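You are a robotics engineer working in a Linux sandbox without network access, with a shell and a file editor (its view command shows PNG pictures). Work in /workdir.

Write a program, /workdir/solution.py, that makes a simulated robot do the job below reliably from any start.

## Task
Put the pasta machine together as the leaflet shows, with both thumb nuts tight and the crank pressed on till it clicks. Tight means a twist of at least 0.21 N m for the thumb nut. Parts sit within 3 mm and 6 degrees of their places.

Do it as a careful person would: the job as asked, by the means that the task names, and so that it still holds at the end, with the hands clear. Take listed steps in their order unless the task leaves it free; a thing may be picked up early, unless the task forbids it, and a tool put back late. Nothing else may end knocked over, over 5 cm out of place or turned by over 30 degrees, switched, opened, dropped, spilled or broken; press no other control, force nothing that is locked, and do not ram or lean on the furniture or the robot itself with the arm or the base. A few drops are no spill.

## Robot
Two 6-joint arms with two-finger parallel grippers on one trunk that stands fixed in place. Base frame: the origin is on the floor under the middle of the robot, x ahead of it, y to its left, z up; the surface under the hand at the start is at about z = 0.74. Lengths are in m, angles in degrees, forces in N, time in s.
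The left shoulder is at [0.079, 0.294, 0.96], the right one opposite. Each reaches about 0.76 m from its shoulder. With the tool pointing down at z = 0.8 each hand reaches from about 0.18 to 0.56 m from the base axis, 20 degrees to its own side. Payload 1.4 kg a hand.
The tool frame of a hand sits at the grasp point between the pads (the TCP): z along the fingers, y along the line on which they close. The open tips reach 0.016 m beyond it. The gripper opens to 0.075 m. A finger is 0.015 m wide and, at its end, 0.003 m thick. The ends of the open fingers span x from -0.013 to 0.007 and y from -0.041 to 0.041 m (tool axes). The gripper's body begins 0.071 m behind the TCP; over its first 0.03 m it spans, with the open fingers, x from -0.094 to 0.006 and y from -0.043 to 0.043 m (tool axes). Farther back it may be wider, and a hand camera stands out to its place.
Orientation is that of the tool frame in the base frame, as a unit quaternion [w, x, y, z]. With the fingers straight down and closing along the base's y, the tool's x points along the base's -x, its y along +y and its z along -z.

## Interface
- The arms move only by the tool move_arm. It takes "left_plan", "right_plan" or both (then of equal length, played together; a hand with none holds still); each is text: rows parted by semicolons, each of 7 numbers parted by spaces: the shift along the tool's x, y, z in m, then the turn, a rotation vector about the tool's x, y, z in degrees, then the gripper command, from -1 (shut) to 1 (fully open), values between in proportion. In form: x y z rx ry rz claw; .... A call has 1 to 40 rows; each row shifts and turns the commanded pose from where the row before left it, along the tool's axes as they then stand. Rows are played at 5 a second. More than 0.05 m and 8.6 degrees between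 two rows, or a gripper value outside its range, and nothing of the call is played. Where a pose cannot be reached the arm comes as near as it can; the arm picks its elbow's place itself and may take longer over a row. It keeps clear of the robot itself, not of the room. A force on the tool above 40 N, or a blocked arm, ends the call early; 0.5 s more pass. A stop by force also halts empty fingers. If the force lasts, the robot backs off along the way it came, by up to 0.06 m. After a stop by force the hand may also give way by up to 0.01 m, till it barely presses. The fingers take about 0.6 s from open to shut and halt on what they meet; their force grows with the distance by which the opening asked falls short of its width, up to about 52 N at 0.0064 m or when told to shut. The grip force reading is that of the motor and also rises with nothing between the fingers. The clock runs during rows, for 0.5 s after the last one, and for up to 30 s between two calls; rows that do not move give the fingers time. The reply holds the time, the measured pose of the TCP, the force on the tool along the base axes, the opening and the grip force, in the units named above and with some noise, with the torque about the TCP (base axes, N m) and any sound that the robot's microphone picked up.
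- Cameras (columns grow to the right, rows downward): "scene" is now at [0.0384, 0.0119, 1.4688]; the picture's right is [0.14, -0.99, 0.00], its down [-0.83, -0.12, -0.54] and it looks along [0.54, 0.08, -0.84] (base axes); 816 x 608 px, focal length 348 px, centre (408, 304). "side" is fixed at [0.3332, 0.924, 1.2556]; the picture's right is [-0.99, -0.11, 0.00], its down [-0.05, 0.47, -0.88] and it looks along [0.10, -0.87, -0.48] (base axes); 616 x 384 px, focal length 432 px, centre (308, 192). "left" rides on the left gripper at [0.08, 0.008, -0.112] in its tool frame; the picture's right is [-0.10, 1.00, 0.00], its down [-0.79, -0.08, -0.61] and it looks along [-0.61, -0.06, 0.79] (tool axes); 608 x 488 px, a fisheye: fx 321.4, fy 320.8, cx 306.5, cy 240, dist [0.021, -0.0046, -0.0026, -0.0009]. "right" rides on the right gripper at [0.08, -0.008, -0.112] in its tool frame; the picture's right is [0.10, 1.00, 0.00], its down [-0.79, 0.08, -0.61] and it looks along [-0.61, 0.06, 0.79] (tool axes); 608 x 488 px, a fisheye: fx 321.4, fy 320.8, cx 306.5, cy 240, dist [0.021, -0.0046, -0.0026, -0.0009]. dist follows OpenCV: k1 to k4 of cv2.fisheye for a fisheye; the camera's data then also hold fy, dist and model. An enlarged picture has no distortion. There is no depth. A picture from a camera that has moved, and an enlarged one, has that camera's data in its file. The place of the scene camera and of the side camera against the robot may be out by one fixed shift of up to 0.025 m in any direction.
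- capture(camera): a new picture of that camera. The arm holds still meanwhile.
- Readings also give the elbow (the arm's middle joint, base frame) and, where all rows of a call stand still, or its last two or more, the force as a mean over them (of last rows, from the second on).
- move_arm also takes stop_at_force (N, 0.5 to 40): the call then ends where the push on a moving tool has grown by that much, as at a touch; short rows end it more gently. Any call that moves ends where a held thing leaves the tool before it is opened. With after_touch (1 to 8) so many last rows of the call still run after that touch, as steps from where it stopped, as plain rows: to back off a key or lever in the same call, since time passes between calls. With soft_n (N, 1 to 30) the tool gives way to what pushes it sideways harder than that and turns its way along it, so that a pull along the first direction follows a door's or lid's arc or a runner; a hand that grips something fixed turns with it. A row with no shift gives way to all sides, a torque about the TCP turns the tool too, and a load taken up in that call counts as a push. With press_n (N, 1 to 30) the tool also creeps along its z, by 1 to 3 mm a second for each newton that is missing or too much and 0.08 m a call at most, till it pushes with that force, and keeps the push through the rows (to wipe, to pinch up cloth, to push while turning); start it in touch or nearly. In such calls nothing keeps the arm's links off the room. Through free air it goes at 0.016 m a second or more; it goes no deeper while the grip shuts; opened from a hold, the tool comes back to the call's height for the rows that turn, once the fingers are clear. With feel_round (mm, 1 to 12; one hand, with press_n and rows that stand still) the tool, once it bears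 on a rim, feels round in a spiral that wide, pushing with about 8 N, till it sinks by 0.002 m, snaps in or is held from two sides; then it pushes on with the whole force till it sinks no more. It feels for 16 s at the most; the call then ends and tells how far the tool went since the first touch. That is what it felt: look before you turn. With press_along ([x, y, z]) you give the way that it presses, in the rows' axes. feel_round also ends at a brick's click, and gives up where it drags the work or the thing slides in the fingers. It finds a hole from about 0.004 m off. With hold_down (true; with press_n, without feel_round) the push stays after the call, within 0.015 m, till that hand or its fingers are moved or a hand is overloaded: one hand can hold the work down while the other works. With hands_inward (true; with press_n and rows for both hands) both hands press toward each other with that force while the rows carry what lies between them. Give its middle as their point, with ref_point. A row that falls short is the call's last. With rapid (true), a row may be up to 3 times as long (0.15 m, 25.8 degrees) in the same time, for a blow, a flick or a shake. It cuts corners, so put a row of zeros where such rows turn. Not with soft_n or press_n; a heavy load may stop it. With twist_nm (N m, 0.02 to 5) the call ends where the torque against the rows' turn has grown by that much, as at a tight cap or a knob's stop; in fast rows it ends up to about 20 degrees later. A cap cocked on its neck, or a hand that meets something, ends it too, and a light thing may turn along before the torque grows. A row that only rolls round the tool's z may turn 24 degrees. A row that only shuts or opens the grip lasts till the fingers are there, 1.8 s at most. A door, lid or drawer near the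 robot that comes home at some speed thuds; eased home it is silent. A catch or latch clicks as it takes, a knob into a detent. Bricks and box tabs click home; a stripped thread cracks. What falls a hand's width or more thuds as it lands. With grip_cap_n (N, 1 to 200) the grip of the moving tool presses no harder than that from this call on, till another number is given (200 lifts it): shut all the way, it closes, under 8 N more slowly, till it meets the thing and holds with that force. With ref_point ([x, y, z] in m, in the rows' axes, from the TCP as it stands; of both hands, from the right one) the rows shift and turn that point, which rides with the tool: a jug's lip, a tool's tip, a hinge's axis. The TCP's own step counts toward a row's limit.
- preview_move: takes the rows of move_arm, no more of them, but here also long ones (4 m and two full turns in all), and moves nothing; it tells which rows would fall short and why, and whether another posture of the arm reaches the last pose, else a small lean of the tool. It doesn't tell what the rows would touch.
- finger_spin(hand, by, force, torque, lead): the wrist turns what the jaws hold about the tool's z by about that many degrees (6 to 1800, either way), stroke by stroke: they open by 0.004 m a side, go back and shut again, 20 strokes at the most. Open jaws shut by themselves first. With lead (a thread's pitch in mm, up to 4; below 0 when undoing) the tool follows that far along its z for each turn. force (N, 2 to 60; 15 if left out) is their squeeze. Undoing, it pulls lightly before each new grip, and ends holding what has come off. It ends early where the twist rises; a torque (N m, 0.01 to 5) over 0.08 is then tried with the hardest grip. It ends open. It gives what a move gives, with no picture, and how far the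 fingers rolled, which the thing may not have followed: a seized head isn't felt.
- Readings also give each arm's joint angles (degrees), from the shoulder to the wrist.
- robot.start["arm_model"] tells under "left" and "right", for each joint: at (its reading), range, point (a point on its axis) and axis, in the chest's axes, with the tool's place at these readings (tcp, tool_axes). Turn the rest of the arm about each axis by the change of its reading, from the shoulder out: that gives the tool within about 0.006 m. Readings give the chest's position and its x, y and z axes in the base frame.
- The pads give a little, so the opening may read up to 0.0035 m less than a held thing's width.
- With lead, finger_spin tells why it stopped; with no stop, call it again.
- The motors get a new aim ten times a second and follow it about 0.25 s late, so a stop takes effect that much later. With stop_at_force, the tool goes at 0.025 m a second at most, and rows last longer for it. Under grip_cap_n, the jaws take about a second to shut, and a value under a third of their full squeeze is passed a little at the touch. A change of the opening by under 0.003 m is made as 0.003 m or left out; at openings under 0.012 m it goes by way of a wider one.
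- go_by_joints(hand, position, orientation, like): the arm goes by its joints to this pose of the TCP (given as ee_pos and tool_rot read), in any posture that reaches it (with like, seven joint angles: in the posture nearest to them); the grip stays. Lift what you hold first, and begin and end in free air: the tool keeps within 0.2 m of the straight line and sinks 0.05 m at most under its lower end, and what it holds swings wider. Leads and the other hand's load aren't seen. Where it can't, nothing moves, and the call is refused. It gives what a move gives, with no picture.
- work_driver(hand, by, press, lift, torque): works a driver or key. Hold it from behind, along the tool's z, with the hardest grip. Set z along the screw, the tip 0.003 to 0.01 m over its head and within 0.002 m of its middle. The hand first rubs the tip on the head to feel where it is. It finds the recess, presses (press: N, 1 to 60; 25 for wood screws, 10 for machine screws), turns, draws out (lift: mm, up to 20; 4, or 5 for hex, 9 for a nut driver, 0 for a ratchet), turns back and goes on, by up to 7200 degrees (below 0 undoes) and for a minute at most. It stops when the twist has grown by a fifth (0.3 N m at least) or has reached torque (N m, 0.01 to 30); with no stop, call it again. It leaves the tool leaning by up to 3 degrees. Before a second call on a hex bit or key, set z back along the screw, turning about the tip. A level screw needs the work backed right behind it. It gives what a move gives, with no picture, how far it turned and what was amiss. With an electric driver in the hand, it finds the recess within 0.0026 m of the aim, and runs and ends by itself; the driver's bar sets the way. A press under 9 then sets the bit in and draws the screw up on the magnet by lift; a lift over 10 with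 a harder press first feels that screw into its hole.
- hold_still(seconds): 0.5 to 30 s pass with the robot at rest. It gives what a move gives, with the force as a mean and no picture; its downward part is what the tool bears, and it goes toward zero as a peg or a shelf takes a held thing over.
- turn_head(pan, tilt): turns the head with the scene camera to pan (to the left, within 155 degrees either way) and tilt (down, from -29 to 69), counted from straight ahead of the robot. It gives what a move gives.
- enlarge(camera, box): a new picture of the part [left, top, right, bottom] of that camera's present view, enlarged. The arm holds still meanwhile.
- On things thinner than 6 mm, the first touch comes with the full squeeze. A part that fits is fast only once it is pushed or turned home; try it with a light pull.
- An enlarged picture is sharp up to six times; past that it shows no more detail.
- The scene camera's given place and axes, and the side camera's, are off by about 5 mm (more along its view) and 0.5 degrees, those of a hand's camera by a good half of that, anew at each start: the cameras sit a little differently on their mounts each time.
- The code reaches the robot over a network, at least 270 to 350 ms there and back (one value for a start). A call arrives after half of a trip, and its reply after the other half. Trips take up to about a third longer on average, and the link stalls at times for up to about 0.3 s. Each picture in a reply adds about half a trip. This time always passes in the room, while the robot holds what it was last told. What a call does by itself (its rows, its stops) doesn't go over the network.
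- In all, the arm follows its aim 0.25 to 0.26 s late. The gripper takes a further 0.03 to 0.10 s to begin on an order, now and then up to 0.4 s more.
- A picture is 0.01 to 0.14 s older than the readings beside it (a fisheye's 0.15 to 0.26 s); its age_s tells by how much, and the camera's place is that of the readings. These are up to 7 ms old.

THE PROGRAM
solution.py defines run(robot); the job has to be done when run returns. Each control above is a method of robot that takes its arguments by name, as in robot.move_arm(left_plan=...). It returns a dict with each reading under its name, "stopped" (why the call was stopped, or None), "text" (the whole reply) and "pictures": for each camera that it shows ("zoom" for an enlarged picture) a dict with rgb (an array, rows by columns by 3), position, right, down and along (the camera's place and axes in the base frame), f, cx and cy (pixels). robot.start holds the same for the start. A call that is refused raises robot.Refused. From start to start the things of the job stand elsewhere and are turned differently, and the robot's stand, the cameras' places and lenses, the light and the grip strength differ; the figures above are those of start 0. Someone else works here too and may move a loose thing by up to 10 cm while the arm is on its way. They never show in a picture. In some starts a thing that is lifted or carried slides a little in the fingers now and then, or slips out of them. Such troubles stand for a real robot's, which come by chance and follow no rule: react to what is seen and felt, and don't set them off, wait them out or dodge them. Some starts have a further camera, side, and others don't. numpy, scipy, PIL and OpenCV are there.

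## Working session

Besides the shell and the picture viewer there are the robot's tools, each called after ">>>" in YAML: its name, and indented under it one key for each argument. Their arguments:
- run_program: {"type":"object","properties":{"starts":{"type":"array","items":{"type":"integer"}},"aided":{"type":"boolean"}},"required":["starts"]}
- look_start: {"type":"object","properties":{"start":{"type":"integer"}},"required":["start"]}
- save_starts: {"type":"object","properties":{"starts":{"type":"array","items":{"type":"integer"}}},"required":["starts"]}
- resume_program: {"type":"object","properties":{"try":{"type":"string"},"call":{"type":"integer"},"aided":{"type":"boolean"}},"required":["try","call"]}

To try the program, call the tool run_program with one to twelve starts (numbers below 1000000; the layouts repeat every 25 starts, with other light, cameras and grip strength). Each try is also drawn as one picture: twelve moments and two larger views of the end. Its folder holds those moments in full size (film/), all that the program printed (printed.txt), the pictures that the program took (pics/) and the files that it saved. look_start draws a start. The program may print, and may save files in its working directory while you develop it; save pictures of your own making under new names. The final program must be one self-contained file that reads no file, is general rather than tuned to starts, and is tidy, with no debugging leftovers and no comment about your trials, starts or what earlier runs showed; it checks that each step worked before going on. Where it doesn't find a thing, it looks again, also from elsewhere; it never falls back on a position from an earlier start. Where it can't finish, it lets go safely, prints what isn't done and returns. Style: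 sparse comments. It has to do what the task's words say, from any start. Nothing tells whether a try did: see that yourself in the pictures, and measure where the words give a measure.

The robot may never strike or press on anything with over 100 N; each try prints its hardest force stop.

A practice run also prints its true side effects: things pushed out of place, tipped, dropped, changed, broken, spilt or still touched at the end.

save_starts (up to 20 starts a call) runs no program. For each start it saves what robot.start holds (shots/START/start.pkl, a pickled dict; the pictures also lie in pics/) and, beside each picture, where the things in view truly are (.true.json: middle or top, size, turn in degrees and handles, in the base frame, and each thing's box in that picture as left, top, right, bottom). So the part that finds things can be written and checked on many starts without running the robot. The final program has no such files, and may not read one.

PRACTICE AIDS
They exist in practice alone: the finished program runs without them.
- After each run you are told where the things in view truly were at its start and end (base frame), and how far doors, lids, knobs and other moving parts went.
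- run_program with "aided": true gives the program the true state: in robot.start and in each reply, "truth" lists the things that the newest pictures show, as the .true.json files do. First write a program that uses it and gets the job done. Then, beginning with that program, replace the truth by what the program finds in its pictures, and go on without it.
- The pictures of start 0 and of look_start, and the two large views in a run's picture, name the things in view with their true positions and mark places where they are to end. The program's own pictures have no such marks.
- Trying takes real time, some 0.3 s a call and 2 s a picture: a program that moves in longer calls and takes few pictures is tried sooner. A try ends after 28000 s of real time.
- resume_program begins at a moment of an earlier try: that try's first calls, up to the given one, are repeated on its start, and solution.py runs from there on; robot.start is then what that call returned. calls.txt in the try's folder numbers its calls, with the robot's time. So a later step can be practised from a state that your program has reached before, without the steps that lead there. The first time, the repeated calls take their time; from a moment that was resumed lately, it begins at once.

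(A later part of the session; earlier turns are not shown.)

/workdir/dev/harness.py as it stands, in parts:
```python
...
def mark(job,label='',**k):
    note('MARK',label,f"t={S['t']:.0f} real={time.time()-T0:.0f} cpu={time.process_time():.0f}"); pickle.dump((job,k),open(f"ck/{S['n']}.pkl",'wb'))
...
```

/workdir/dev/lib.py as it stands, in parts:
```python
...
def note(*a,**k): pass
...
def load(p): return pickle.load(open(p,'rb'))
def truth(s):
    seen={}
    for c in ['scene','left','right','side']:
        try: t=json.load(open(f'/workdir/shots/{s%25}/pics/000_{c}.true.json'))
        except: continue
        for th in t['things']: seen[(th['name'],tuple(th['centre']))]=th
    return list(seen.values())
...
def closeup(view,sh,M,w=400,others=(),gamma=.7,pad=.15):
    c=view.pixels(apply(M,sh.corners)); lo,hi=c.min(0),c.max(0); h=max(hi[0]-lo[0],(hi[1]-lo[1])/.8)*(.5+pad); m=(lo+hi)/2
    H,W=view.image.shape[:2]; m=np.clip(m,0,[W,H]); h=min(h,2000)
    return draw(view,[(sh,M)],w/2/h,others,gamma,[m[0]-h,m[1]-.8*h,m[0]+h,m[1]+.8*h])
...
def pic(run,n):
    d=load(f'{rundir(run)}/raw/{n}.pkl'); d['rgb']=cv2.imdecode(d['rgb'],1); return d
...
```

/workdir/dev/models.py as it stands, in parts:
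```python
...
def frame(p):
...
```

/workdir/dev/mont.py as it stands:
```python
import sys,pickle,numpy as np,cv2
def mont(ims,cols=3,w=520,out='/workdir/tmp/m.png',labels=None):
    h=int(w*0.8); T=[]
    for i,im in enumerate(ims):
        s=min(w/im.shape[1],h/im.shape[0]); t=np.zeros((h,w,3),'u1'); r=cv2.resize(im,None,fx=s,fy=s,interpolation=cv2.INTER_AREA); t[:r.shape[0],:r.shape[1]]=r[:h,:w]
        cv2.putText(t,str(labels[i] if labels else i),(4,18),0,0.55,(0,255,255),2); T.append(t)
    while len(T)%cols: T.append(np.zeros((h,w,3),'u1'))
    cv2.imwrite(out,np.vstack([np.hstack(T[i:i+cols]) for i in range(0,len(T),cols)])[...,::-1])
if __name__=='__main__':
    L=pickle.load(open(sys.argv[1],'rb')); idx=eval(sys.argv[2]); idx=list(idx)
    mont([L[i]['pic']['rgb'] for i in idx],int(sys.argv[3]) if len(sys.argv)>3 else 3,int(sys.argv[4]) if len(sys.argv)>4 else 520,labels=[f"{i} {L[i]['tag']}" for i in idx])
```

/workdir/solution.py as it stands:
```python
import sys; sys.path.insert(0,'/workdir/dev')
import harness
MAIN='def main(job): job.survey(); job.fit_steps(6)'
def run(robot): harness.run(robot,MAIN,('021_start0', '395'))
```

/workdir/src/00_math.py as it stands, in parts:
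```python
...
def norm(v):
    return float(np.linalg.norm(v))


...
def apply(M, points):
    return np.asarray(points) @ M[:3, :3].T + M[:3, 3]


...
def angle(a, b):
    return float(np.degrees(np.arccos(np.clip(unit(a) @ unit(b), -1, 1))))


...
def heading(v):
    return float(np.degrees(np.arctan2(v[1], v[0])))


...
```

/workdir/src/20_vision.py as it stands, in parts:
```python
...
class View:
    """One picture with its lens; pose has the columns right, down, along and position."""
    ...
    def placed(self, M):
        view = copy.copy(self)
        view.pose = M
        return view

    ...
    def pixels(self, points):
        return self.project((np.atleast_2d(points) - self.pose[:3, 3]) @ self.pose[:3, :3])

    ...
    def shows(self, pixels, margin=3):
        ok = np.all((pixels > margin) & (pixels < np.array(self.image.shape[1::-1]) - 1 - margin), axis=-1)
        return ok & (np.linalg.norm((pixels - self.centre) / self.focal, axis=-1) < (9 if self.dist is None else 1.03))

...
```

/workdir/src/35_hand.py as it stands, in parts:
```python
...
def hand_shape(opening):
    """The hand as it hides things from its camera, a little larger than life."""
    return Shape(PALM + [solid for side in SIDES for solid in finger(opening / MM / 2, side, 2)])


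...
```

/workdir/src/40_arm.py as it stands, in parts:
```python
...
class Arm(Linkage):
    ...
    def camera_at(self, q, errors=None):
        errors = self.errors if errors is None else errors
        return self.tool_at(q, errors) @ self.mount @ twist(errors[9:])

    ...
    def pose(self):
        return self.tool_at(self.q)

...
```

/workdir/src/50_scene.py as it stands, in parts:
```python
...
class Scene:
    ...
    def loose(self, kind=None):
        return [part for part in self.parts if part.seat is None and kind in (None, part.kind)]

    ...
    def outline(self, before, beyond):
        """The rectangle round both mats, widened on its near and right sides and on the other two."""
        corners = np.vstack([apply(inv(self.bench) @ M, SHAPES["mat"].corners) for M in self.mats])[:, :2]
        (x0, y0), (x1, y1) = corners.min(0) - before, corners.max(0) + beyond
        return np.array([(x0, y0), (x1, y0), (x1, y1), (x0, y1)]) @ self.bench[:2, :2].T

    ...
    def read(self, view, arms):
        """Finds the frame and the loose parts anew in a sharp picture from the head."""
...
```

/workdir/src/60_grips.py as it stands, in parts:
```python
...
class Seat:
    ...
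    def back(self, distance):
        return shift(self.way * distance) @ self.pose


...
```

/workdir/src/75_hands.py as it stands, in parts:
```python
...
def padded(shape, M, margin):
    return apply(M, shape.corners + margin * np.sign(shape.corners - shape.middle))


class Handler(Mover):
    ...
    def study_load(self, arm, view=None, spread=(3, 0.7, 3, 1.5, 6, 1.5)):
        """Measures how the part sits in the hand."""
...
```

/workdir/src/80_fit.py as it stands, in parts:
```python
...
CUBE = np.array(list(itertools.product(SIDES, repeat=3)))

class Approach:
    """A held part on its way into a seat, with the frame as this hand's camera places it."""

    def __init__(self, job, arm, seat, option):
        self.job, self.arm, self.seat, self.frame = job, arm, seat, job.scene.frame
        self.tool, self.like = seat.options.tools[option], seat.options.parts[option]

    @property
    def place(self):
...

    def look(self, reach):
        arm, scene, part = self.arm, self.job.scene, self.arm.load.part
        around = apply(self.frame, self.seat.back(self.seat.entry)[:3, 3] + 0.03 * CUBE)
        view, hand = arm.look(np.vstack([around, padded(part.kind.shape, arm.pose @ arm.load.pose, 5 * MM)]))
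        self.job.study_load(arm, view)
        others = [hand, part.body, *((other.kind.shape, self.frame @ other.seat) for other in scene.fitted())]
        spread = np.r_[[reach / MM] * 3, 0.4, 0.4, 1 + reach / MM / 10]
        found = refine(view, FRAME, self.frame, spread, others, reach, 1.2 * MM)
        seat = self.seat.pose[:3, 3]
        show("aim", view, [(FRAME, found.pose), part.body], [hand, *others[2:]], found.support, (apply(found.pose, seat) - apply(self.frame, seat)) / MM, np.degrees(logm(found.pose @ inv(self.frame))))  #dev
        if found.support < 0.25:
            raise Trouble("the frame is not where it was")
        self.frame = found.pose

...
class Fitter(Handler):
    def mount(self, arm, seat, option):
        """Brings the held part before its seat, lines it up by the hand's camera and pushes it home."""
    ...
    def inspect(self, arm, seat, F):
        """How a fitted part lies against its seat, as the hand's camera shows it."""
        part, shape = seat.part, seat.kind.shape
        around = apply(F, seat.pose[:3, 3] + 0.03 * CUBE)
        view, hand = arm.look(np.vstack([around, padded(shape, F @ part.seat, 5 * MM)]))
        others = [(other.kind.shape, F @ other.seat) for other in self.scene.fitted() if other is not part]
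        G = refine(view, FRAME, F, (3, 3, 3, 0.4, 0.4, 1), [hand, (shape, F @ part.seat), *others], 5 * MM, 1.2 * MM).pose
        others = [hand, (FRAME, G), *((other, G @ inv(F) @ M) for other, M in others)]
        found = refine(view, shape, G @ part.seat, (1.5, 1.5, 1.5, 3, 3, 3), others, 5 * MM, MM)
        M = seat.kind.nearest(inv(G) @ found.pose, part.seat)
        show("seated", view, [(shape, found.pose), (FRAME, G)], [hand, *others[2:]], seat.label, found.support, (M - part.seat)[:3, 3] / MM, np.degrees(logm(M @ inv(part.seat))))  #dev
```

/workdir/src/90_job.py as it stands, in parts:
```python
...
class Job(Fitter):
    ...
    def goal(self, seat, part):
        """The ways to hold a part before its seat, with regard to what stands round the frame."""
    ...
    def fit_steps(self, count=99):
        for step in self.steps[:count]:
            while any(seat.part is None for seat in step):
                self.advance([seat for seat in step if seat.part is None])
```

```bash
cd /workdir; cat dev/harness.py dev/lib.py dev/build.py dev/see.py dev/fakesim.py; tail -12 runs/022_start0/log.txt | cut -c1-220
```

```text
import os; os.environ.setdefault('OPENBLAS_NUM_THREADS','1'); os.environ.setdefault('OMP_NUM_THREADS','1')
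import lib, traceback, resource
from lib import *
cv2.setNumThreads(1)
S=dict(n=0,t=0,k=0); T0=time.time()
def fmt(x):
    if isinstance(x,(float,np.floating)): return f'{x:.4g}' if abs(x)<.1 else f'{x:.2f}'
    if isinstance(x,np.ndarray): return '['+' '.join(f'{v:.2f}' if isinstance(v,(float,np.floating)) else str(v) for v in x.ravel())+']'
    if isinstance(x,(tuple,list)): return '('+' '.join(map(fmt,x))+')'
    return str(x)
def note(*a): LOG.write(f"{S['n']} "+' '.join(map(fmt,a))+'\n'); LOG.flush()
def show(name,view,items,others=(),*a):
    note('SEE',name,*a); k=min(1.5,800/max(view.image.shape))
    cv2.imwrite(f"see/{S['n']:04d}_{name}.jpg",draw(view,items,k,others,.75)[...,::-1])
    pickle.dump(dict(pose=view.pose,white=view.white,items=items,others=list(others),pic=S.get('pic')),open(f"see/{S['n']:04d}_{name}.pkl",'wb'))
def show_survey(sc,v):
    note('SURVEY',sc.frame[:2,3]*1e3,heading(sc.frame[:3,0]),*[f'{p.kind.name[:4]}{p.merit:.2f}' for p in sc.loose()])
    im=draw(v,[p.body for p in sc.parts]+[(FRAME,sc.frame)],.75,sc.fixtures,.75); cv2.imwrite(f"see/{S['n']:04d}_survey.jpg",im[...,::-1])
def mark(job,label='',**k):
    note('MARK',label,f"t={S['t']:.0f} real={time.time()-T0:.0f} cpu={time.process_time():.0f}"); pickle.dump((job,k),open(f"ck/{S['n']}.pkl",'wb'))
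def track(a):
    with open('track.pkl','ab') as f: pickle.dump(dict(n=S['n'],t=S['t'],name=a.name,cmd=a.command.copy(),read=a.read.copy(),q=a.q,pose=a.pose,sag=a.sag.copy(),w=np.r_[a.value('ft_force'),a.value('ft_torque')],gap=a.opening,grip=float(a.value('finger_force'))),f)
lib.track=track
lib.note,lib.show,lib.show_survey,lib.mark=note,show,show_survey,mark
class Counting:
    def __init__(s,rb): s.rb=rb; s.start=rb.start; s.Refused=rb.Refused
    def __getattr__(s,name):
        f=getattr(s.rb,name)
        def g(**k):
            S['n']+=1
            try: r=f(**k)
            except s.rb.Refused as e: note('REFUSED',name,e); raise
            S['t']=r.get('time',S['t']); S['r']=r
            if r.get('pictures') and name in('capture','enlarge'):
                p=dict(list(r['pictures'].values())[0]); p['rgb']=cv2.imencode('.png',p['rgb'],[cv2.IMWRITE_PNG_COMPRESSION,1])[1]; pickle.dump(p,open(f"raw/{S['n']}.pkl",'wb')); S['pic']=S['n']
            RAW.write(f"{S['n']} {name} { {a:(b if not isinstance(b,str) else b.count(';')+1) for a,b in k.items()} } | "+' '.join(f'{a}={r[a]}' for a in r if a not in KNOWN and r[a] is not None)+'\n'); RAW.flush()
            return r
        return g
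KNOWN={'text','pictures','arm_model','truth','chest position','chest axes','head pan, tilt'}|{f'{h}_{k}' for h in('left','right') for k in('ee_pos','tool_rot','ft_force','ft_torque','finger_gap','finger_force','joint angles','elbow')}
def run(robot,main,resume):
    global LOG,RAW
    for d in('see','ck','raw'): os.makedirs(d,exist_ok=True)
    LOG=open('log.txt','w'); RAW=open('raw.txt','w'); rb=Counting(robot); copyreg.pickle(Counting,lambda c:(int,(0,))); extra={}
    if resume:
        S['n']=int(resume[1]); job,extra=load(f'/workdir/runs/{resume[0]}/ck/{resume[1]}.pkl'); job.link.robot=rb; job.__class__=getattr(lib,'Job',lib.Handler)
    else: job=getattr(lib,'Job',lib.Handler)(rb)
    g=dict(vars(lib)); g.update(extra); g['S']=S; exec(main,g)
    try: g['main'](job)
    except Exception: note(traceback.format_exc()); print(traceback.format_exc()[-700:])
    mark(job,'end'); note('mem',resource.getrusage(resource.RUSAGE_SELF).ru_maxrss//1024)
import sys,glob,pickle,json,time
def note(*a,**k): pass
show=show_survey=mark=track=note
for _f in sorted(glob.glob('/workdir/src/*.py')): exec(compile(open(_f).read(),_f,'exec'))
np.set_printoptions(precision=4, suppress=True, linewidth=170)
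from mont import mont
def load(p): return pickle.load(open(p,'rb'))
def truth(s):
    seen={}
    for c in ['scene','left','right','side']:
        try: t=json.load(open(f'/workdir/shots/{s%25}/pics/000_{c}.true.json'))
        except: continue
        for th in t['things']: seen[(th['name'],tuple(th['centre']))]=th
    return list(seen.values())
def true_frame(s):
    t=[t for t in truth(s) if 'frame' in t['name']][0]; return pose(turn(Z,t['yaw']),[*t['centre'][:2],0.74])
def draw(view,items,k=1,others=(),gamma=1,box=None):
    x0,y0,x1,y1=[int(x) for x in box] if box is not None else (0,0,*view.image.shape[1::-1]); x0=max(x0,0); y0=max(y0,0)
    im=view.image[y0:y1,x0:x1]; im=cv2.resize((255*(im/255).clip(0,1)**gamma).astype('u1'),None,fx=k,fy=k,interpolation=cv2.INTER_CUBIC)
    for i,(sh,M) in enumerate(items):
        o=outline(view,sh,M,[x for j,x in enumerate(items) if j!=i]+list(others),step=4/k)
        for p,w in zip(o.pixels,o.weights): cv2.circle(im,tuple(np.round(((p-[x0,y0]+.5)*k-.5)*16).astype(int)),12,(0,255,0) if w>.5 else (0,220,255),-1,cv2.LINE_AA,4)
    return im
def closeup(view,sh,M,w=400,others=(),gamma=.7,pad=.15):
    c=view.pixels(apply(M,sh.corners)); lo,hi=c.min(0),c.max(0); h=max(hi[0]-lo[0],(hi[1]-lo[1])/.8)*(.5+pad); m=(lo+hi)/2
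    H,W=view.image.shape[:2]; m=np.clip(m,0,[W,H]); h=min(h,2000)
    return draw(view,[(sh,M)],w/2/h,others,gamma,[m[0]-h,m[1]-.8*h,m[0]+h,m[1]+.8*h])
def mosaic(s):
    """stitched 4x picture of a parked survey"""
    f=glob.glob(f'/workdir/runs/013_start{s}/log.pkl') or glob.glob(f'/workdir/runs/007_start{s}/log.pkl'); L=[l['pic'] for l in load(f[0]) if l['cam']=='scene']; p=L[0]; k=4
    im=cv2.resize(p['rgb'],None,fx=k,fy=k,interpolation=cv2.INTER_CUBIC); out={**p,'f':p['f']*k,'cx':p['cx']*k,'cy':p['cy']*k}
    base=im.copy()
    for t in sorted(L[1:],key=lambda t:t['f']):
        a=out['f']/t['f']; A=np.array([[a,0,out['cx']-.5-a*(t['cx']-.5)],[0,a,out['cy']-.5-a*(t['cy']-.5)]])
        old=cv2.warpAffine(base,A,t['rgb'].shape[1::-1],flags=cv2.WARP_INVERSE_MAP|cv2.INTER_LINEAR,borderMode=cv2.BORDER_REPLICATE)[::4,::4]+1.; gain=np.median((old/(t['rgb'][::4,::4]+1.)).reshape(-1,3),0)
        cv2.warpAffine((t['rgb']*gain).clip(0,255).astype('u1'),A,im.shape[1::-1],im,cv2.INTER_LINEAR,cv2.BORDER_TRANSPARENT)
    out['rgb']=im; return p,out
import copyreg
def _kind(n): return KINDS[n]
def _shape(n): return SHAPES[n]
copyreg.pickle(Kind,lambda k:(_kind,(k.name,)))
def _red_shape(s):
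    for n,x in SHAPES.items():
        if x is s: return _shape,(n,)
    return Shape,(s.solids,s.roughness/MM)
copyreg.pickle(Shape,_red_shape)
def sheet(files,cols=2,w=1000,h=520):
    ims=[cv2.resize(cv2.imread(f),(w,h),interpolation=cv2.INTER_AREA) for f in files]
    while len(ims)%cols: ims.append(ims[0]*0)
    cv2.imwrite('/workdir/tmp/m.png',np.vstack([np.hstack(ims[i:i+cols]) for i in range(0,len(ims),cols)]))
class FakeRobot:
    def __init__(s,n): s.start=load(f'/workdir/shots/{n}/start.pkl')
def fake(n):
    link=Link(FakeRobot(n)); sc=load(f'/workdir/data/scene{n}.pkl'); sc.cradles=[(p.kind,p.pose) for p in sc.parts if p.kind.round and p.kind.name!='nut']
    return sc,[Arm(link,'left'),Arm(link,'right')]
LAYOUTS=[s for s in range(25) if s not in(4,23)]
def _view(d,shape):
    v=View.__new__(View); v.__dict__.update(d); v.image=np.broadcast_to(np.float32(0),shape); v.cache={}; return v
copyreg.pickle(View,lambda v:(_view,({k:x for k,x in vars(v).items() if k not in('image','cache')},v.image.shape)))
def rundir(k): return k if '/' in str(k) else sorted(glob.glob(f'/workdir/runs/{k}*'))[0]
def seen(run,n,name=''):
    """(view, record) of a logged fit"""
    d=rundir(run); rec=load(sorted(glob.glob(f'{d}/see/{n:04d}_{name}*.pkl'))[0]); return View(pic(d,rec['pic']),rec['white']).placed(rec['pose']),rec
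def pic(run,n):
    d=load(f'{rundir(run)}/raw/{n}.pkl'); d['rgb']=cv2.imdecode(d['rgb'],1); return d
def filepic(f):
    d=json.load(open(f+'.json')); d['rgb']=cv2.imread(f+'.png')[...,::-1].copy(); return d
def _copy(s):
    v=View.__new__(View); v.__dict__.update(s.__dict__); return v
View.__copy__=_copy

def tracks(run):
    out=[]
    with open(rundir(run)+'/track.pkl','rb') as f:
        while True:
            try: out.append(pickle.load(f))
            except EOFError: return out
import glob,sys,re
def source():
    s='\n\n'.join(open(f).read().rstrip('\n')+'\n' for f in sorted(glob.glob('/workdir/src/*.py')))
    return ''.join(l for l in s.splitlines(True) if not l.rstrip().endswith('#dev'))
if __name__=='__main__':
    if len(sys.argv)>1:   # dev build: python3 dev/build.py "main expr or file" [resume try] [call]
        main=open(sys.argv[1]).read() if sys.argv[1].endswith('.py') else 'def main(job): '+sys.argv[1]
        res=tuple(sys.argv[2:4]) or None
        open('/workdir/solution.py','w').write(f"import sys; sys.path.insert(0,'/workdir/dev')\nimport harness\nMAIN={main!r}\ndef run(robot): harness.run(robot,MAIN,{res!r})\n")
    else: open('/workdir/solution.py','w').write(source())
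import sys,glob,cv2
from mont import mont
# see.py run pattern[,pattern] cols w
fs=[]
for run in sys.argv[1].split(','):
    d=sorted(glob.glob(f'/workdir/runs/{run}*'))[0]
    for p in sys.argv[2].split(','): fs+=sorted(glob.glob(f'{d}/see/{int(p):04d}_*.jpg' if p.isdigit() else f'{d}/see/*{p}*.jpg'))
fs=fs[:int(sys.argv[5])] if len(sys.argv)>5 else fs[:24]
mont([cv2.imread(f)[...,::-1] for f in fs],int(sys.argv[3]) if len(sys.argv)>3 else 4,int(sys.argv[4]) if len(sys.argv)>4 else 400,labels=[f.split('start')[-1].replace('/see/',':')[:-4] for f in fs])
"""kinematic stand-in for the robot with stubbed vision: catches logic errors offline. usage: fakesim.py layout main"""
import lib, traceback
from lib import *
cv2.setNumThreads(1); Linkage.STIFFNESS=Linkage.STIFFNESS*1e6
class Sim:
    class Refused(Exception): pass
    def __init__(s,n):
        s.start=load(f'/workdir/shots/{n}/start.pkl'); s.truth=load(f'/workdir/data/scene{n}.pkl'); s.r={k:v for k,v in s.start.items() if k!='pictures'}
        s.L={h:Linkage(s.start,h) for h in('left','right')}; s.q={h:s.L[h].from_listed(s.start[h+'_joint angles']) for h in s.L}; s.held={}; s.gap={h:.075 for h in s.L}; s.n=0; s.t=0
        s.frame=Part(KINDS['frame'],s.truth.frame); s.things=[s.frame]+s.truth.parts; s.cmd={h:s.L[h].forward(s.q[h]) for h in s.L}; s.worst=[]
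    def out(s,**k):
        s.n+=1
        for h,L in s.L.items():
            T=L.forward(s.q[h]); a=np.zeros(7); a[L.LISTED]=s.q[h]*L.signs+L.zeros
            s.r.update({h+'_ee_pos':T[:3,3],h+'_tool_rot':np.roll(Rotation.from_matrix(T[:3,:3]).as_quat(),1),h+'_joint angles':a,h+'_finger_gap':s.gap[h]})
        return {**s.r,'stopped':None,'text':'','time':s.t,**k}
    def move_arm(s,**k):
        extra={}
        for h,L in s.L.items():
            rows=[np.array(r.split(),float) for r in k.get(h+'_plan','').split(';') if r.strip()]; assert len(rows)<=40; s.t+=.2*len(rows)+.4
            for r in rows:
                assert norm(r[:3])<=.05*(1+2*k.get('rapid',0)) and norm(r[3:6])<=8.6*(1+2*k.get('rapid',0)), r
                s.cmd[h]=s.cmd[h]@twist(np.r_[r[:3],np.radians(r[3:6])]); q,m=L.inverse(s.cmd[h])
                if m<-.5: extra['out of reach']=1; print('REACH',s.n,q); s.cmd[h]=L.forward(s.q[h]); break
                if 'stop_at_force' in k or 'press_n' in k or s.contact(h,q): continue
                s.q[h]=q; T=s.cmd[h]; want=(r[6]+1)/2*.075
                if h in s.held:
                    p,rel=s.held[h]; old=p.pose; p.pose=T@rel
                    if p is s.frame:
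                        p.pose=levelled(p.pose)
                        for o in s.things[1:]:
                            if FRAME.bound.distance(apply(inv(old),[o.middle]))[0]<0: o.pose=p.pose@inv(old)@o.pose
                    if want>s.gap[h]+.001: del s.held[h]; s.gap[h]=want
                    continue
                for p in s.things if want<s.gap[h] else ():
                    if p is not s.frame and not p.kind.round and p.kind.shape.bound.distance(apply(inv(p.pose),[apply(T,[0,0,.01])]))[0]<.004:
                        ax=[a for a in (*p.pose[:3,:2].T,*-p.pose[:3,:2].T)]; a=max(ax,key=lambda a:a@T[:3,1]); c=apply(T,[0,0,.01]); p.pose=shift(c)@swing(a,T[:3,1])@shift(-c)@p.pose
                    P=apply(inv(T)@p.pose,p.kind.shape.skin(2*MM)); P=P[(np.abs(P[:,0])<.007)&(P[:,2]<.016)&(P[:,2]>-.02)&(np.abs(P[:,1])<s.gap[h]/2)]
                    if len(P) and np.ptp(P[:,1])>want: s.gap[h]=np.ptp(P[:,1])-.001; s.held[h]=(p,shift(0,-(P[:,1].max()+P[:,1].min())/2,0)@inv(T)@p.pose); break
                else: s.gap[h]=want
        return s.out(**extra)
    def contact(s,h,q): return False
    def hold_still(s,seconds): s.t+=seconds; return s.out()
    def finger_spin(s,hand,**k): s.held.pop(hand,0); s.gap[hand]+=.008; return s.out(stopped='twist',text='the twist rose')
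    def capture(s,camera): return s.out(pictures={camera:s.start['pictures'][camera]})
    def enlarge(s,camera,box): return s.out(pictures={'zoom':s.start['pictures'][camera]})
def install(sim,job):
    def nearest(view,shape,M):
        W=np.eye(4)
        for a in job.arms:
            if gap(view.pose,inv(a.pose)@a.camera_at(a.q))[0]<1e-4: W=inv(a.pose)
        c=[(norm(apply(W,p.middle)-apply(M,shape.middle)),i) for i,p in enumerate(sim.things) if p.kind.shape is shape]; d,i=min(c); p=sim.things[i]
        return Fit(p.kind.nearest(W@p.pose,M),.8,9,np.eye(6)*1e8) if d<.02 else Fit(M,.1,0,np.eye(6))
    lib.refine=lib.fit=lambda view,shape,M,*a,**k: nearest(view,shape,M)
    lib.agreement=lambda *a: .9
    def search(view,kind,count,region,floor,known,tilt=8):
        return [(.8,p.pose) for p in sim.things if p.kind is kind and within(region,p.middle) and not overlaps(kind.shape,p.pose,known)]
    lib.search=search; lib.stitch=lambda link,c: link.picture('scene')
    def bench(sc,p):
        for k in('frame','eye','white','bench','region','mats','fixtures'): setattr(sc,k,getattr(sim.truth,k))
        return True
    Scene.find_bench=bench
    def table(sc,view,arms):
        sc.cloth=sim.truth.cloth; g=2*MM; ax=np.arange(-.7,.7,g); c=sc.region.mean(0); P=np.stack(np.meshgrid(c[0]+ax,c[1]+ax,[MAT_Z]),-1)[:,:,0]
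        step=cv2.morphologyEx(np.float32(sc.floor(P)),cv2.MORPH_GRADIENT,np.ones((3,3)))>MM; bare=np.uint8(within(sc.outline((-.005,.04),.04),P)&~step)
        for q in [*sc.cloth,*(apply(M,[x,0,0]) for k,M in sc.cradles for x in(-.075,0,.075) if k.lift)]: cv2.circle(bare,[int(v) for v in (q[:2]-P[0,0,:2])/g],6,0,-1)
        sc.bare=(bare>0,P[0,0,:2],g)
    Scene.map_table=table; Mover.balance=lambda s,a:None
def go(n,main,verbose=1):
    import harness
    sim=Sim(n); job=getattr(lib,'Job',Handler)(sim); install(sim,job); lib.show=lib.show_survey=lib.mark=lambda *a,**k:None
    log=open(f'/workdir/tmp/fake{n}.txt','w'); lib.note=lambda *a:(log.write(f'{sim.n} '+' '.join(map(harness.fmt,a))+'\n'),log.flush()); t=time.time()
    g=dict(vars(lib)); g['job']=job; g['sim']=sim
    try: exec(main,g)
    except Exception: print(n,traceback.format_exc()[-900:])
    job.link.robot=None; pickle.dump(job,open(f'/workdir/tmp/fake{n}.pkl','wb'))
    print(n,'calls',sim.n,'simtime',round(sim.t),'cpu',round(time.time()-t),'fitted',len(job.scene.fitted()),flush=True)
def _go(n): go(n,sys.argv[2] if len(sys.argv)>2 else 'job.assemble()')
if __name__=='__main__':
    from multiprocessing import Pool
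    Pool(2,maxtasksperchild=1).map(_go,eval(sys.argv[1]),1)
  File "/workdir/src/90_job.py", line 37, in carry
    self.mount(arm, seat, goal.best(leg.hold))
    ~~~~~~~~~~^^^^^^^^^^^^^^^^^^^^^^^^^^^^^^^^
  File "/workdir/src/80_fit.py", line 83, in mount
    approach.look(3 * MM)
    ~~~~~~~~~~~~~^^^^^^^^
  File "/workdir/src/80_fit.py", line 38, in look
    raise Trouble("the frame is not where it was")
lib.Trouble: the frame is not where it was

421 MARK end t=714 real=309 cpu=10
421 mem 270
```

```bash
cd /workdir; rm -f tmp/m.png; python3 dev/see.py 022 417,421 4 450; ls runs/022_start0/see runs/022_start0/ck
```

```text
runs/022_start0/ck:
414.pkl
421.pkl

runs/022_start0/see:
0403_survey.jpg
0405_spot.jpg
0405_spot.pkl
0417_aim.jpg
0417_aim.pkl
0417_held.jpg
0417_held.pkl
0421_aim.jpg
0421_aim.pkl
0421_held.jpg
0421_held.pkl
```

View /workdir/tmp/m.png

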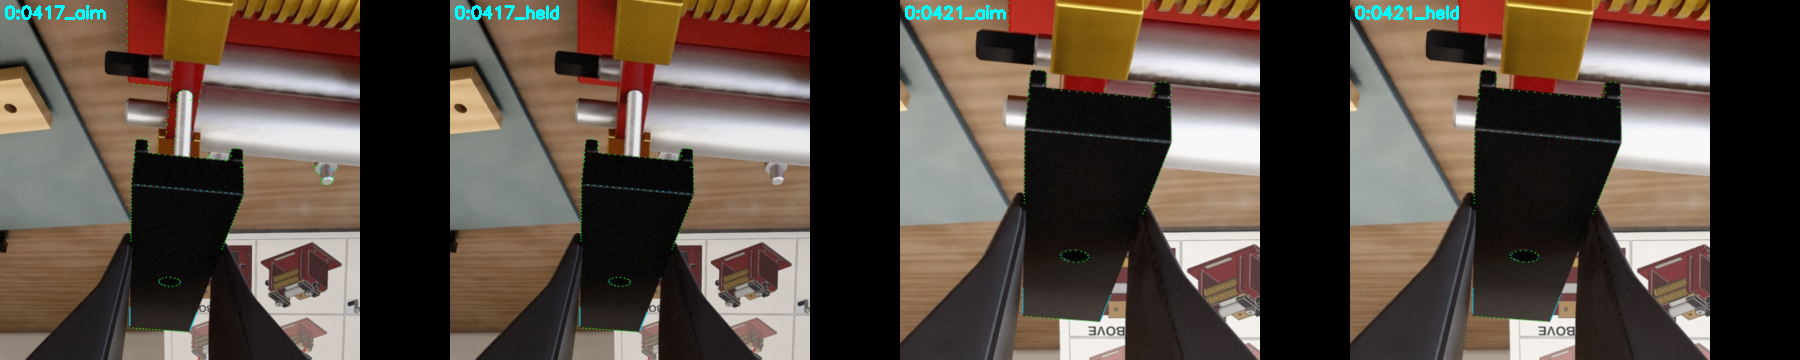

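```bash
cd /workdir; python3 - <<'E'
import re
p='src/80_fit.py'; s=open(p).read()
old=s[s.index("    def look(self, reach):"):s.index("        spread = np.r_[[reach / MM] * 3, 0.4")]
new='''    def look(self, reach):
        arm, scene, part = self.arm, self.job.scene, self.arm.load.part
        fitted = [(other.kind.shape, self.frame @ other.seat) for other in scene.fitted()]
        around = landmarks(arm, self.frame, self.seat.back(self.seat.entry)[:3, 3], [part.body, *fitted])
        view, hand = arm.look(np.vstack([around, padded(part.kind.shape, arm.pose @ arm.load.pose, 5 * MM)]))
        self.job.study_load(arm, view)
        others = [hand, part.body, *fitted]
'''
s=s.replace(old,new)
s=s.replace('''class Approach:''','''def landmarks(arm, F, place, others):
    """Points round a place in the frame, and the nearest of the frame's edges that the hand's camera sees."""
    lens = arm.lens.placed(arm.camera_at(arm.q))
    points = outline(lens, FRAME, F, [(hand_shape(arm.opening), arm.pose), *others], step=8).points
    nearest = np.argsort(np.linalg.norm(points - place, axis=1))[:45]
    return apply(F, np.vstack([place + 0.025 * CUBE, points[nearest]]))


class Approach:''')
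s=s.replace('''        around = apply(F, seat.pose[:3, 3] + 0.03 * CUBE)
        view, hand''','''        around = landmarks(arm, F, seat.pose[:3, 3], [(other.kind.shape, F @ other.seat) for other in self.scene.fitted()])
        view, hand''')
open(p,'w').write(s)
E
cat > dev/m2.py <<'E'
def main(job):
    arm=[a for a in job.arms if a.load][0]; part=arm.load.part
    seats=[s for s in job.steps[5] if s.part is None]
    best=[]
    for seat in seats:
        g=job.goal(seat,part); i=job.arms.index(arm)
        G=inv(arm.load.pose); k=int(np.argmin(np.linalg.norm(GRIPS[part.kind.name].tools-G,axis=(1,2))))
        best.append((g.holds[i,k],seat,g,(i,k)))
    c,seat,g,hold=min(best,key=lambda b:b[0]); note('cost',c)
    job.mount(arm,seat,g.best(hold)); mark(job,seat.label)
    job.fit_steps(6)
E
python3 dev/build.py dev/m2.py 022_start0 414
```

```text
(no output)
```

>>> resume_program:
  try: "022_start0"
  call: 414

```text
start 0: the program ran to its end; ended at 737 s after 18 calls; force stops 0; side effects: none; picture: runs/023_start0/film.png
truly, at the start (base frame, m): pasta machine frame middle [0.523, 0.063, 0.823], turned -84.0 degrees; drive roller middle [0.452, 0.382, 0.769], turned 1.0 degrees; smooth roller middle [0.514, 0.39, 0.769], turned 1.0 degrees; grooved roller middle [0.576, 0.391, 0.769], turned 1.0 degrees; grooved roller middle [0.638, 0.392, 0.769], turned 1.0 degrees; gear middle [0.372, 0.493, 0.764], turned 1.0 degrees; gear middle [0.373, 0.441, 0.764], turned 1.0 degrees; gear middle [0.374, 0.389, 0.764], turned 1.0 degrees; gear middle [0.375, 0.337, 0.764], turned 1.0 degrees; bearing block middle [0.562, -0.267, 0.763], turned -104.0 degrees; bearing block middle [0.412, -0.158, 0.763], turned 140.0 degrees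; bearing block middle [0.34, -0.199, 0.763], turned 123.0 degrees; bearing block middle [0.35, -0.097, 0.754], turned 16.0 degrees; keeper bar middle [0.611, -0.121, 0.756], turned -117.0 degrees; keeper bar middle [0.674, -0.321, 0.756], turned 156.0 degrees; feed table middle [0.482, -0.18, 0.763], turned -90.0 degrees
truly, at the end (base frame, m): pasta machine frame middle [0.429, 0.077, 0.823], turned -106.0 degrees; drive roller middle [0.44, 0.051, 0.82], turned -16.0 degrees; smooth roller middle [0.441, 0.057, 0.851], turned 164.0 degrees; grooved roller middle [0.372, 0.077, 0.82], turned -16.0 degrees; grooved roller middle [0.372, 0.077, 0.851], turned -16.0 degrees; gear middle [0.463, 0.134, 0.85], turned -16.0 degrees; gear middle [0.394, 0.154, 0.85], turned -16.0 degrees; gear middle [0.463, 0.134, 0.82], turned -16.0 degrees; gear middle [0.394, 0.153, 0.82], turned -16.0 degrees; bearing block middle [0.46, 0.122, 0.872], turned -106.0 degrees; bearing block middle [0.355, 0.014, 0.872], turned 74.0 degrees; bearing block middle [0.424, -0.005, 0.872], turned 74.0 degrees; bearing block middle [0.391, 0.141, 0.872], turned -106.0 degrees; keeper bar middle [0.39, 0.005, 0.889], turned -106.0 degrees; keeper bar middle [0.674, -0.321, 0.756], turned 156.0 degrees; feed table middle [0.482, -0.18, 0.763], turned -90.0 degrees
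^^^
  File "/workdir/src/90_job.py", line 55, in advance
    if not np.isfinite(start.holds.min()) and self.clear_round(part):
                                              ~~~~~~~~~~~~~~~~^^^^^^
  File "/workdir/src/90_job.py", line 71, in clear_round
    self.carry(other, start, leg)
    ~~~~~~~~~~^^^^^^^^^^^^^^^^^^^
  File "/workdir/src/90_job.py", line 32, in carry
    self.take(arm, part, leg.hold[1], start.tools[start.best(leg.hold)])
    ~~~~~~~~~^^^^^^^^^^^^^^^^^^^^^^^^^^^^^^^^^^^^^^^^^^^^^^^^^^^^^^^^^^^
  File "/workdir/src/75_hands.py", line 48, in take
    raise Trouble(f"the {part.kind.name} lies otherwise than planned for")
lib.Trouble: the guard lies otherwise than planned for
```

```bash
cd /workdir; cat runs/023*/log.txt | cut -c1-200
```

```text
414 cost 1.46
416 SEE held keeper 0.51 [-1.04 1.49 2.60] [-0.07 -0.46 -0.16]
416 SEE aim 0.63 [0.65 0.56 1.39] [0.09 0.59 0.10]
419 hover 28.33 [-0.67 -0.55 0.00] [0.02 0.27 -0.53 -0.12 -0.03 0.05]
420 SEE held keeper 0.52 [0.01 0.01 0.04] [-0.04 -0.00 0.02]
420 SEE aim 0.55 [1.70 0.78 -0.87] [0.02 0.20 0.25]
420 MARK hover t=714 real=31 cpu=3
421 peck 0 22.50 14.50 -> 20.31 [-0.00 0.00 0.00] [-0.87 -0.17 0.00] [0.20 0.03 0.18]
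422 peck 1 20.31 13.31 -> 20.19 [0.41 0.37 0.00] [-0.23 1.21 0.00] [0.26 0.46 0.22]
423 peck 2 20.19 13.19 -> 15.24 [-0.07 -0.77 0.00] [-0.34 -2.08 0.00] [0.02 0.03 0.16]
424 peck 2 15.24 -2.76 -> 0.46 [-0.07 -0.77 0.00] [-0.46 -1.87 0.00] [0.04 0.11 0.08]
428 SEE seated crank side keeper 0.58 [-0.82 1.55 2.69] [1.09 0.10 0.11]
428 MARK crank side keeper t=726 real=48 cpu=3
428 aside guard 15.76 (1 49)
432 SEE spot guard 0.51 0.28 [8.94 -15.61 -20.28] 0.43
432 Traceback (most recent call last):
  File "/workdir/dev/harness.py", line 48, in run
    try: g['main'](job)
         ~~~~~~~~~^^^^^
  File "<string>", line 11, in main
  File "/workdir/src/90_job.py", line 85, in fit_steps
    self.advance([seat for seat in step if seat.part is None])
    ~~~~~~~~~~~~^^^^^^^^^^^^^^^^^^^^^^^^^^^^^^^^^^^^^^^^^^^^^^
  File "/workdir/src/90_job.py", line 55, in advance
    if not np.isfinite(start.holds.min()) and self.clear_round(part):
                                              ~~~~~~~~~~~~~~~~^^^^^^
  File "/workdir/src/90_job.py", line 71, in clear_round
    self.carry(other, start, leg)
    ~~~~~~~~~~^^^^^^^^^^^^^^^^^^^
  File "/workdir/src/90_job.py", line 32, in carry
    self.take(arm, part, leg.hold[1], start.tools[start.best(leg.hold)])
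    ~~~~~~~~~^^^^^^^^^^^^^^^^^^^^^^^^^^^^^^^^^^^^^^^^^^^^^^^^^^^^^^^^^^^
  File "/workdir/src/75_hands.py", line 48, in take
    raise Trouble(f"the {part.kind.name} lies otherwise than planned for")
lib.Trouble: the guard lies otherwise than planned for

432 MARK end t=736 real=56 cpu=5
432 mem 186
```

```bash
cd /workdir; rm -f tmp/m.png; python3 dev/see.py 023 420,428,432 4 480; cd dev; python3 -c "
from lib import *
seen={}
for s in range(25):
    for t in truth(s):
        seen.setdefault(t['name'],[]).append((s,t.get('size'),t['centre'][2]))
for k,v in seen.items(): print(k,len(v),v[0],sorted(set(round(x[2],3) for x in v)))
print([t for t in truth(0) if 'guard' in t['name']])
"
```

```text
pasta machine frame 25 (0, [0.23, 0.187, 0.166], 0.823) [0.823]
drive roller 25 (0, [0.031, 0.031, 0.195], 0.769) [0.769]
smooth roller 25 (0, [0.031, 0.031, 0.182], 0.769) [0.769]
grooved roller 50 (0, [0.031, 0.031, 0.182], 0.769) [0.769]
gear 100 (0, [0.03, 0.03, 0.014], 0.764) [0.764]
bearing block 100 (0, [0.019, 0.022, 0.029], 0.763) [0.75, 0.751, 0.754, 0.763]
keeper bar 50 (0, [0.027, 0.106, 0.014], 0.756) [0.747, 0.751, 0.753, 0.754, 0.755, 0.756]
feed table 25 (0, [0.112, 0.048, 0.012], 0.763) [0.754, 0.755, 0.758, 0.759, 0.76, 0.761, 0.762, 0.763]
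[]
```

View /workdir/tmp/m.png

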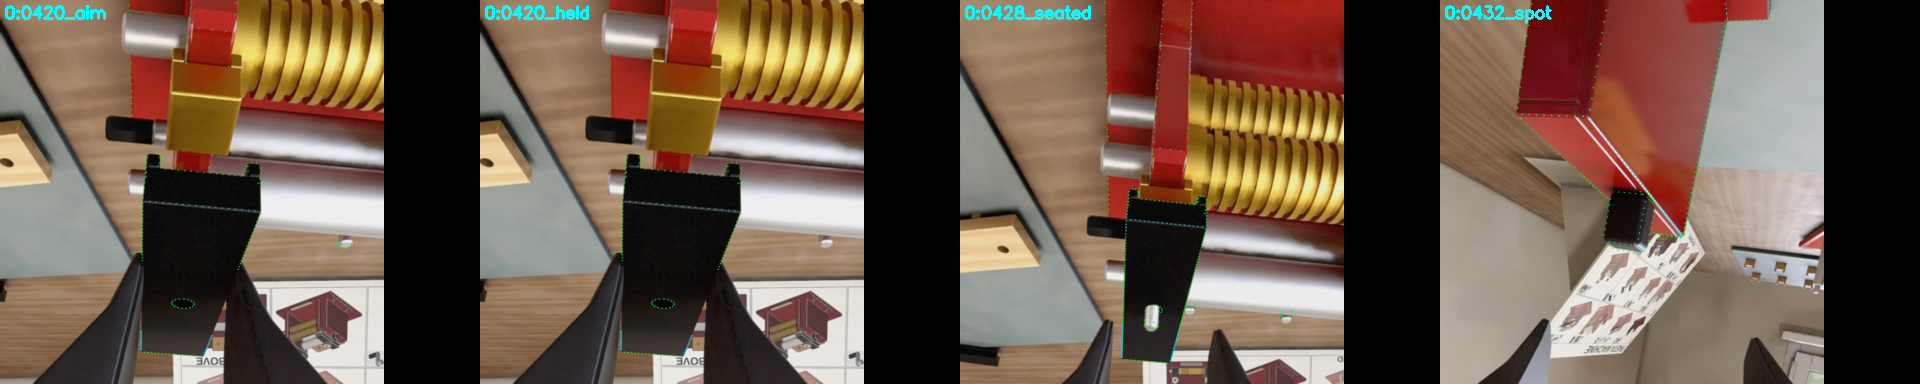

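```bash
cd /workdir/dev; rm -f ../tmp/m.png; python3 -c "
from lib import *
job,_=load('../runs/022_start0/ck/414.pkl'); j2,_=load('../runs/023_start0/ck/432.pkl')
print(job.scene.frame[:3,3],heading(job.scene.frame[:3,0]))
for j in(job,j2):
  for p in j.scene.loose(): print(p.kind.name,p.middle,heading(p.pose[:3,0]),round(angle(p.pose[:3,2],Z),1),round(p.merit,2))
g=job.scene.loose(KINDS['guard'])[0]; g2=j2.scene.loose(KINDS['guard'])[0]
ims=[]
for n in range(396,404):
  try: p=pic('022',n)
  except: continue
  v=View(p,job.scene.white).placed(job.scene.eye); px=v.pixels(g.middle)
  if v.shows(px,60)[0] and p['f']>600: ims+=[closeup(v,*g.body,500),closeup(v,*g2.body,500)]
v,rec=seen('023',432); ims.append(closeup(v,*g2.body,500,rec['others'],pad=0))
mont(ims,3,560)
"
```

```text
[0.4253 0.0794 0.74  ] -105.6846193883506
guard [ 0.5844 -0.3584  0.8374] -1.7412626218676384 0.5 0.58
feed table [ 0.4777 -0.1783  0.7633] 89.79023760211872 0.7 0.82
keeper [ 0.6009 -0.1188  0.7871] 63.00632538418954 0.7 0.49
keeper [ 0.6794 -0.3235  0.7469] 156.36688219235663 2.1 0.46
crank [ 0.4673 -0.3179  0.7615] -90.52792010886843 89.4 0.41
nut [ 0.4178 -0.2388  0.7573] 12.013413088359165 1.5 0.55
nut [0.3669 0.2442 0.749 ] -0.1481984983490332 11.0 0.52
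guard [ 0.5923 -0.3765  0.8187] -1.4731260947129723 0.3 0.51
feed table [ 0.4777 -0.1783  0.7633] 89.79023760211872 0.7 0.82
keeper [ 0.6794 -0.3235  0.7469] 156.36688219235663 2.1 0.46
crank [ 0.4673 -0.3179  0.7615] -90.52792010886843 89.4 0.41
nut [ 0.4178 -0.2388  0.7573] 12.013413088359165 1.5 0.55
nut [0.3669 0.2442 0.749 ] -0.1481984983490332 11.0 0.52
```

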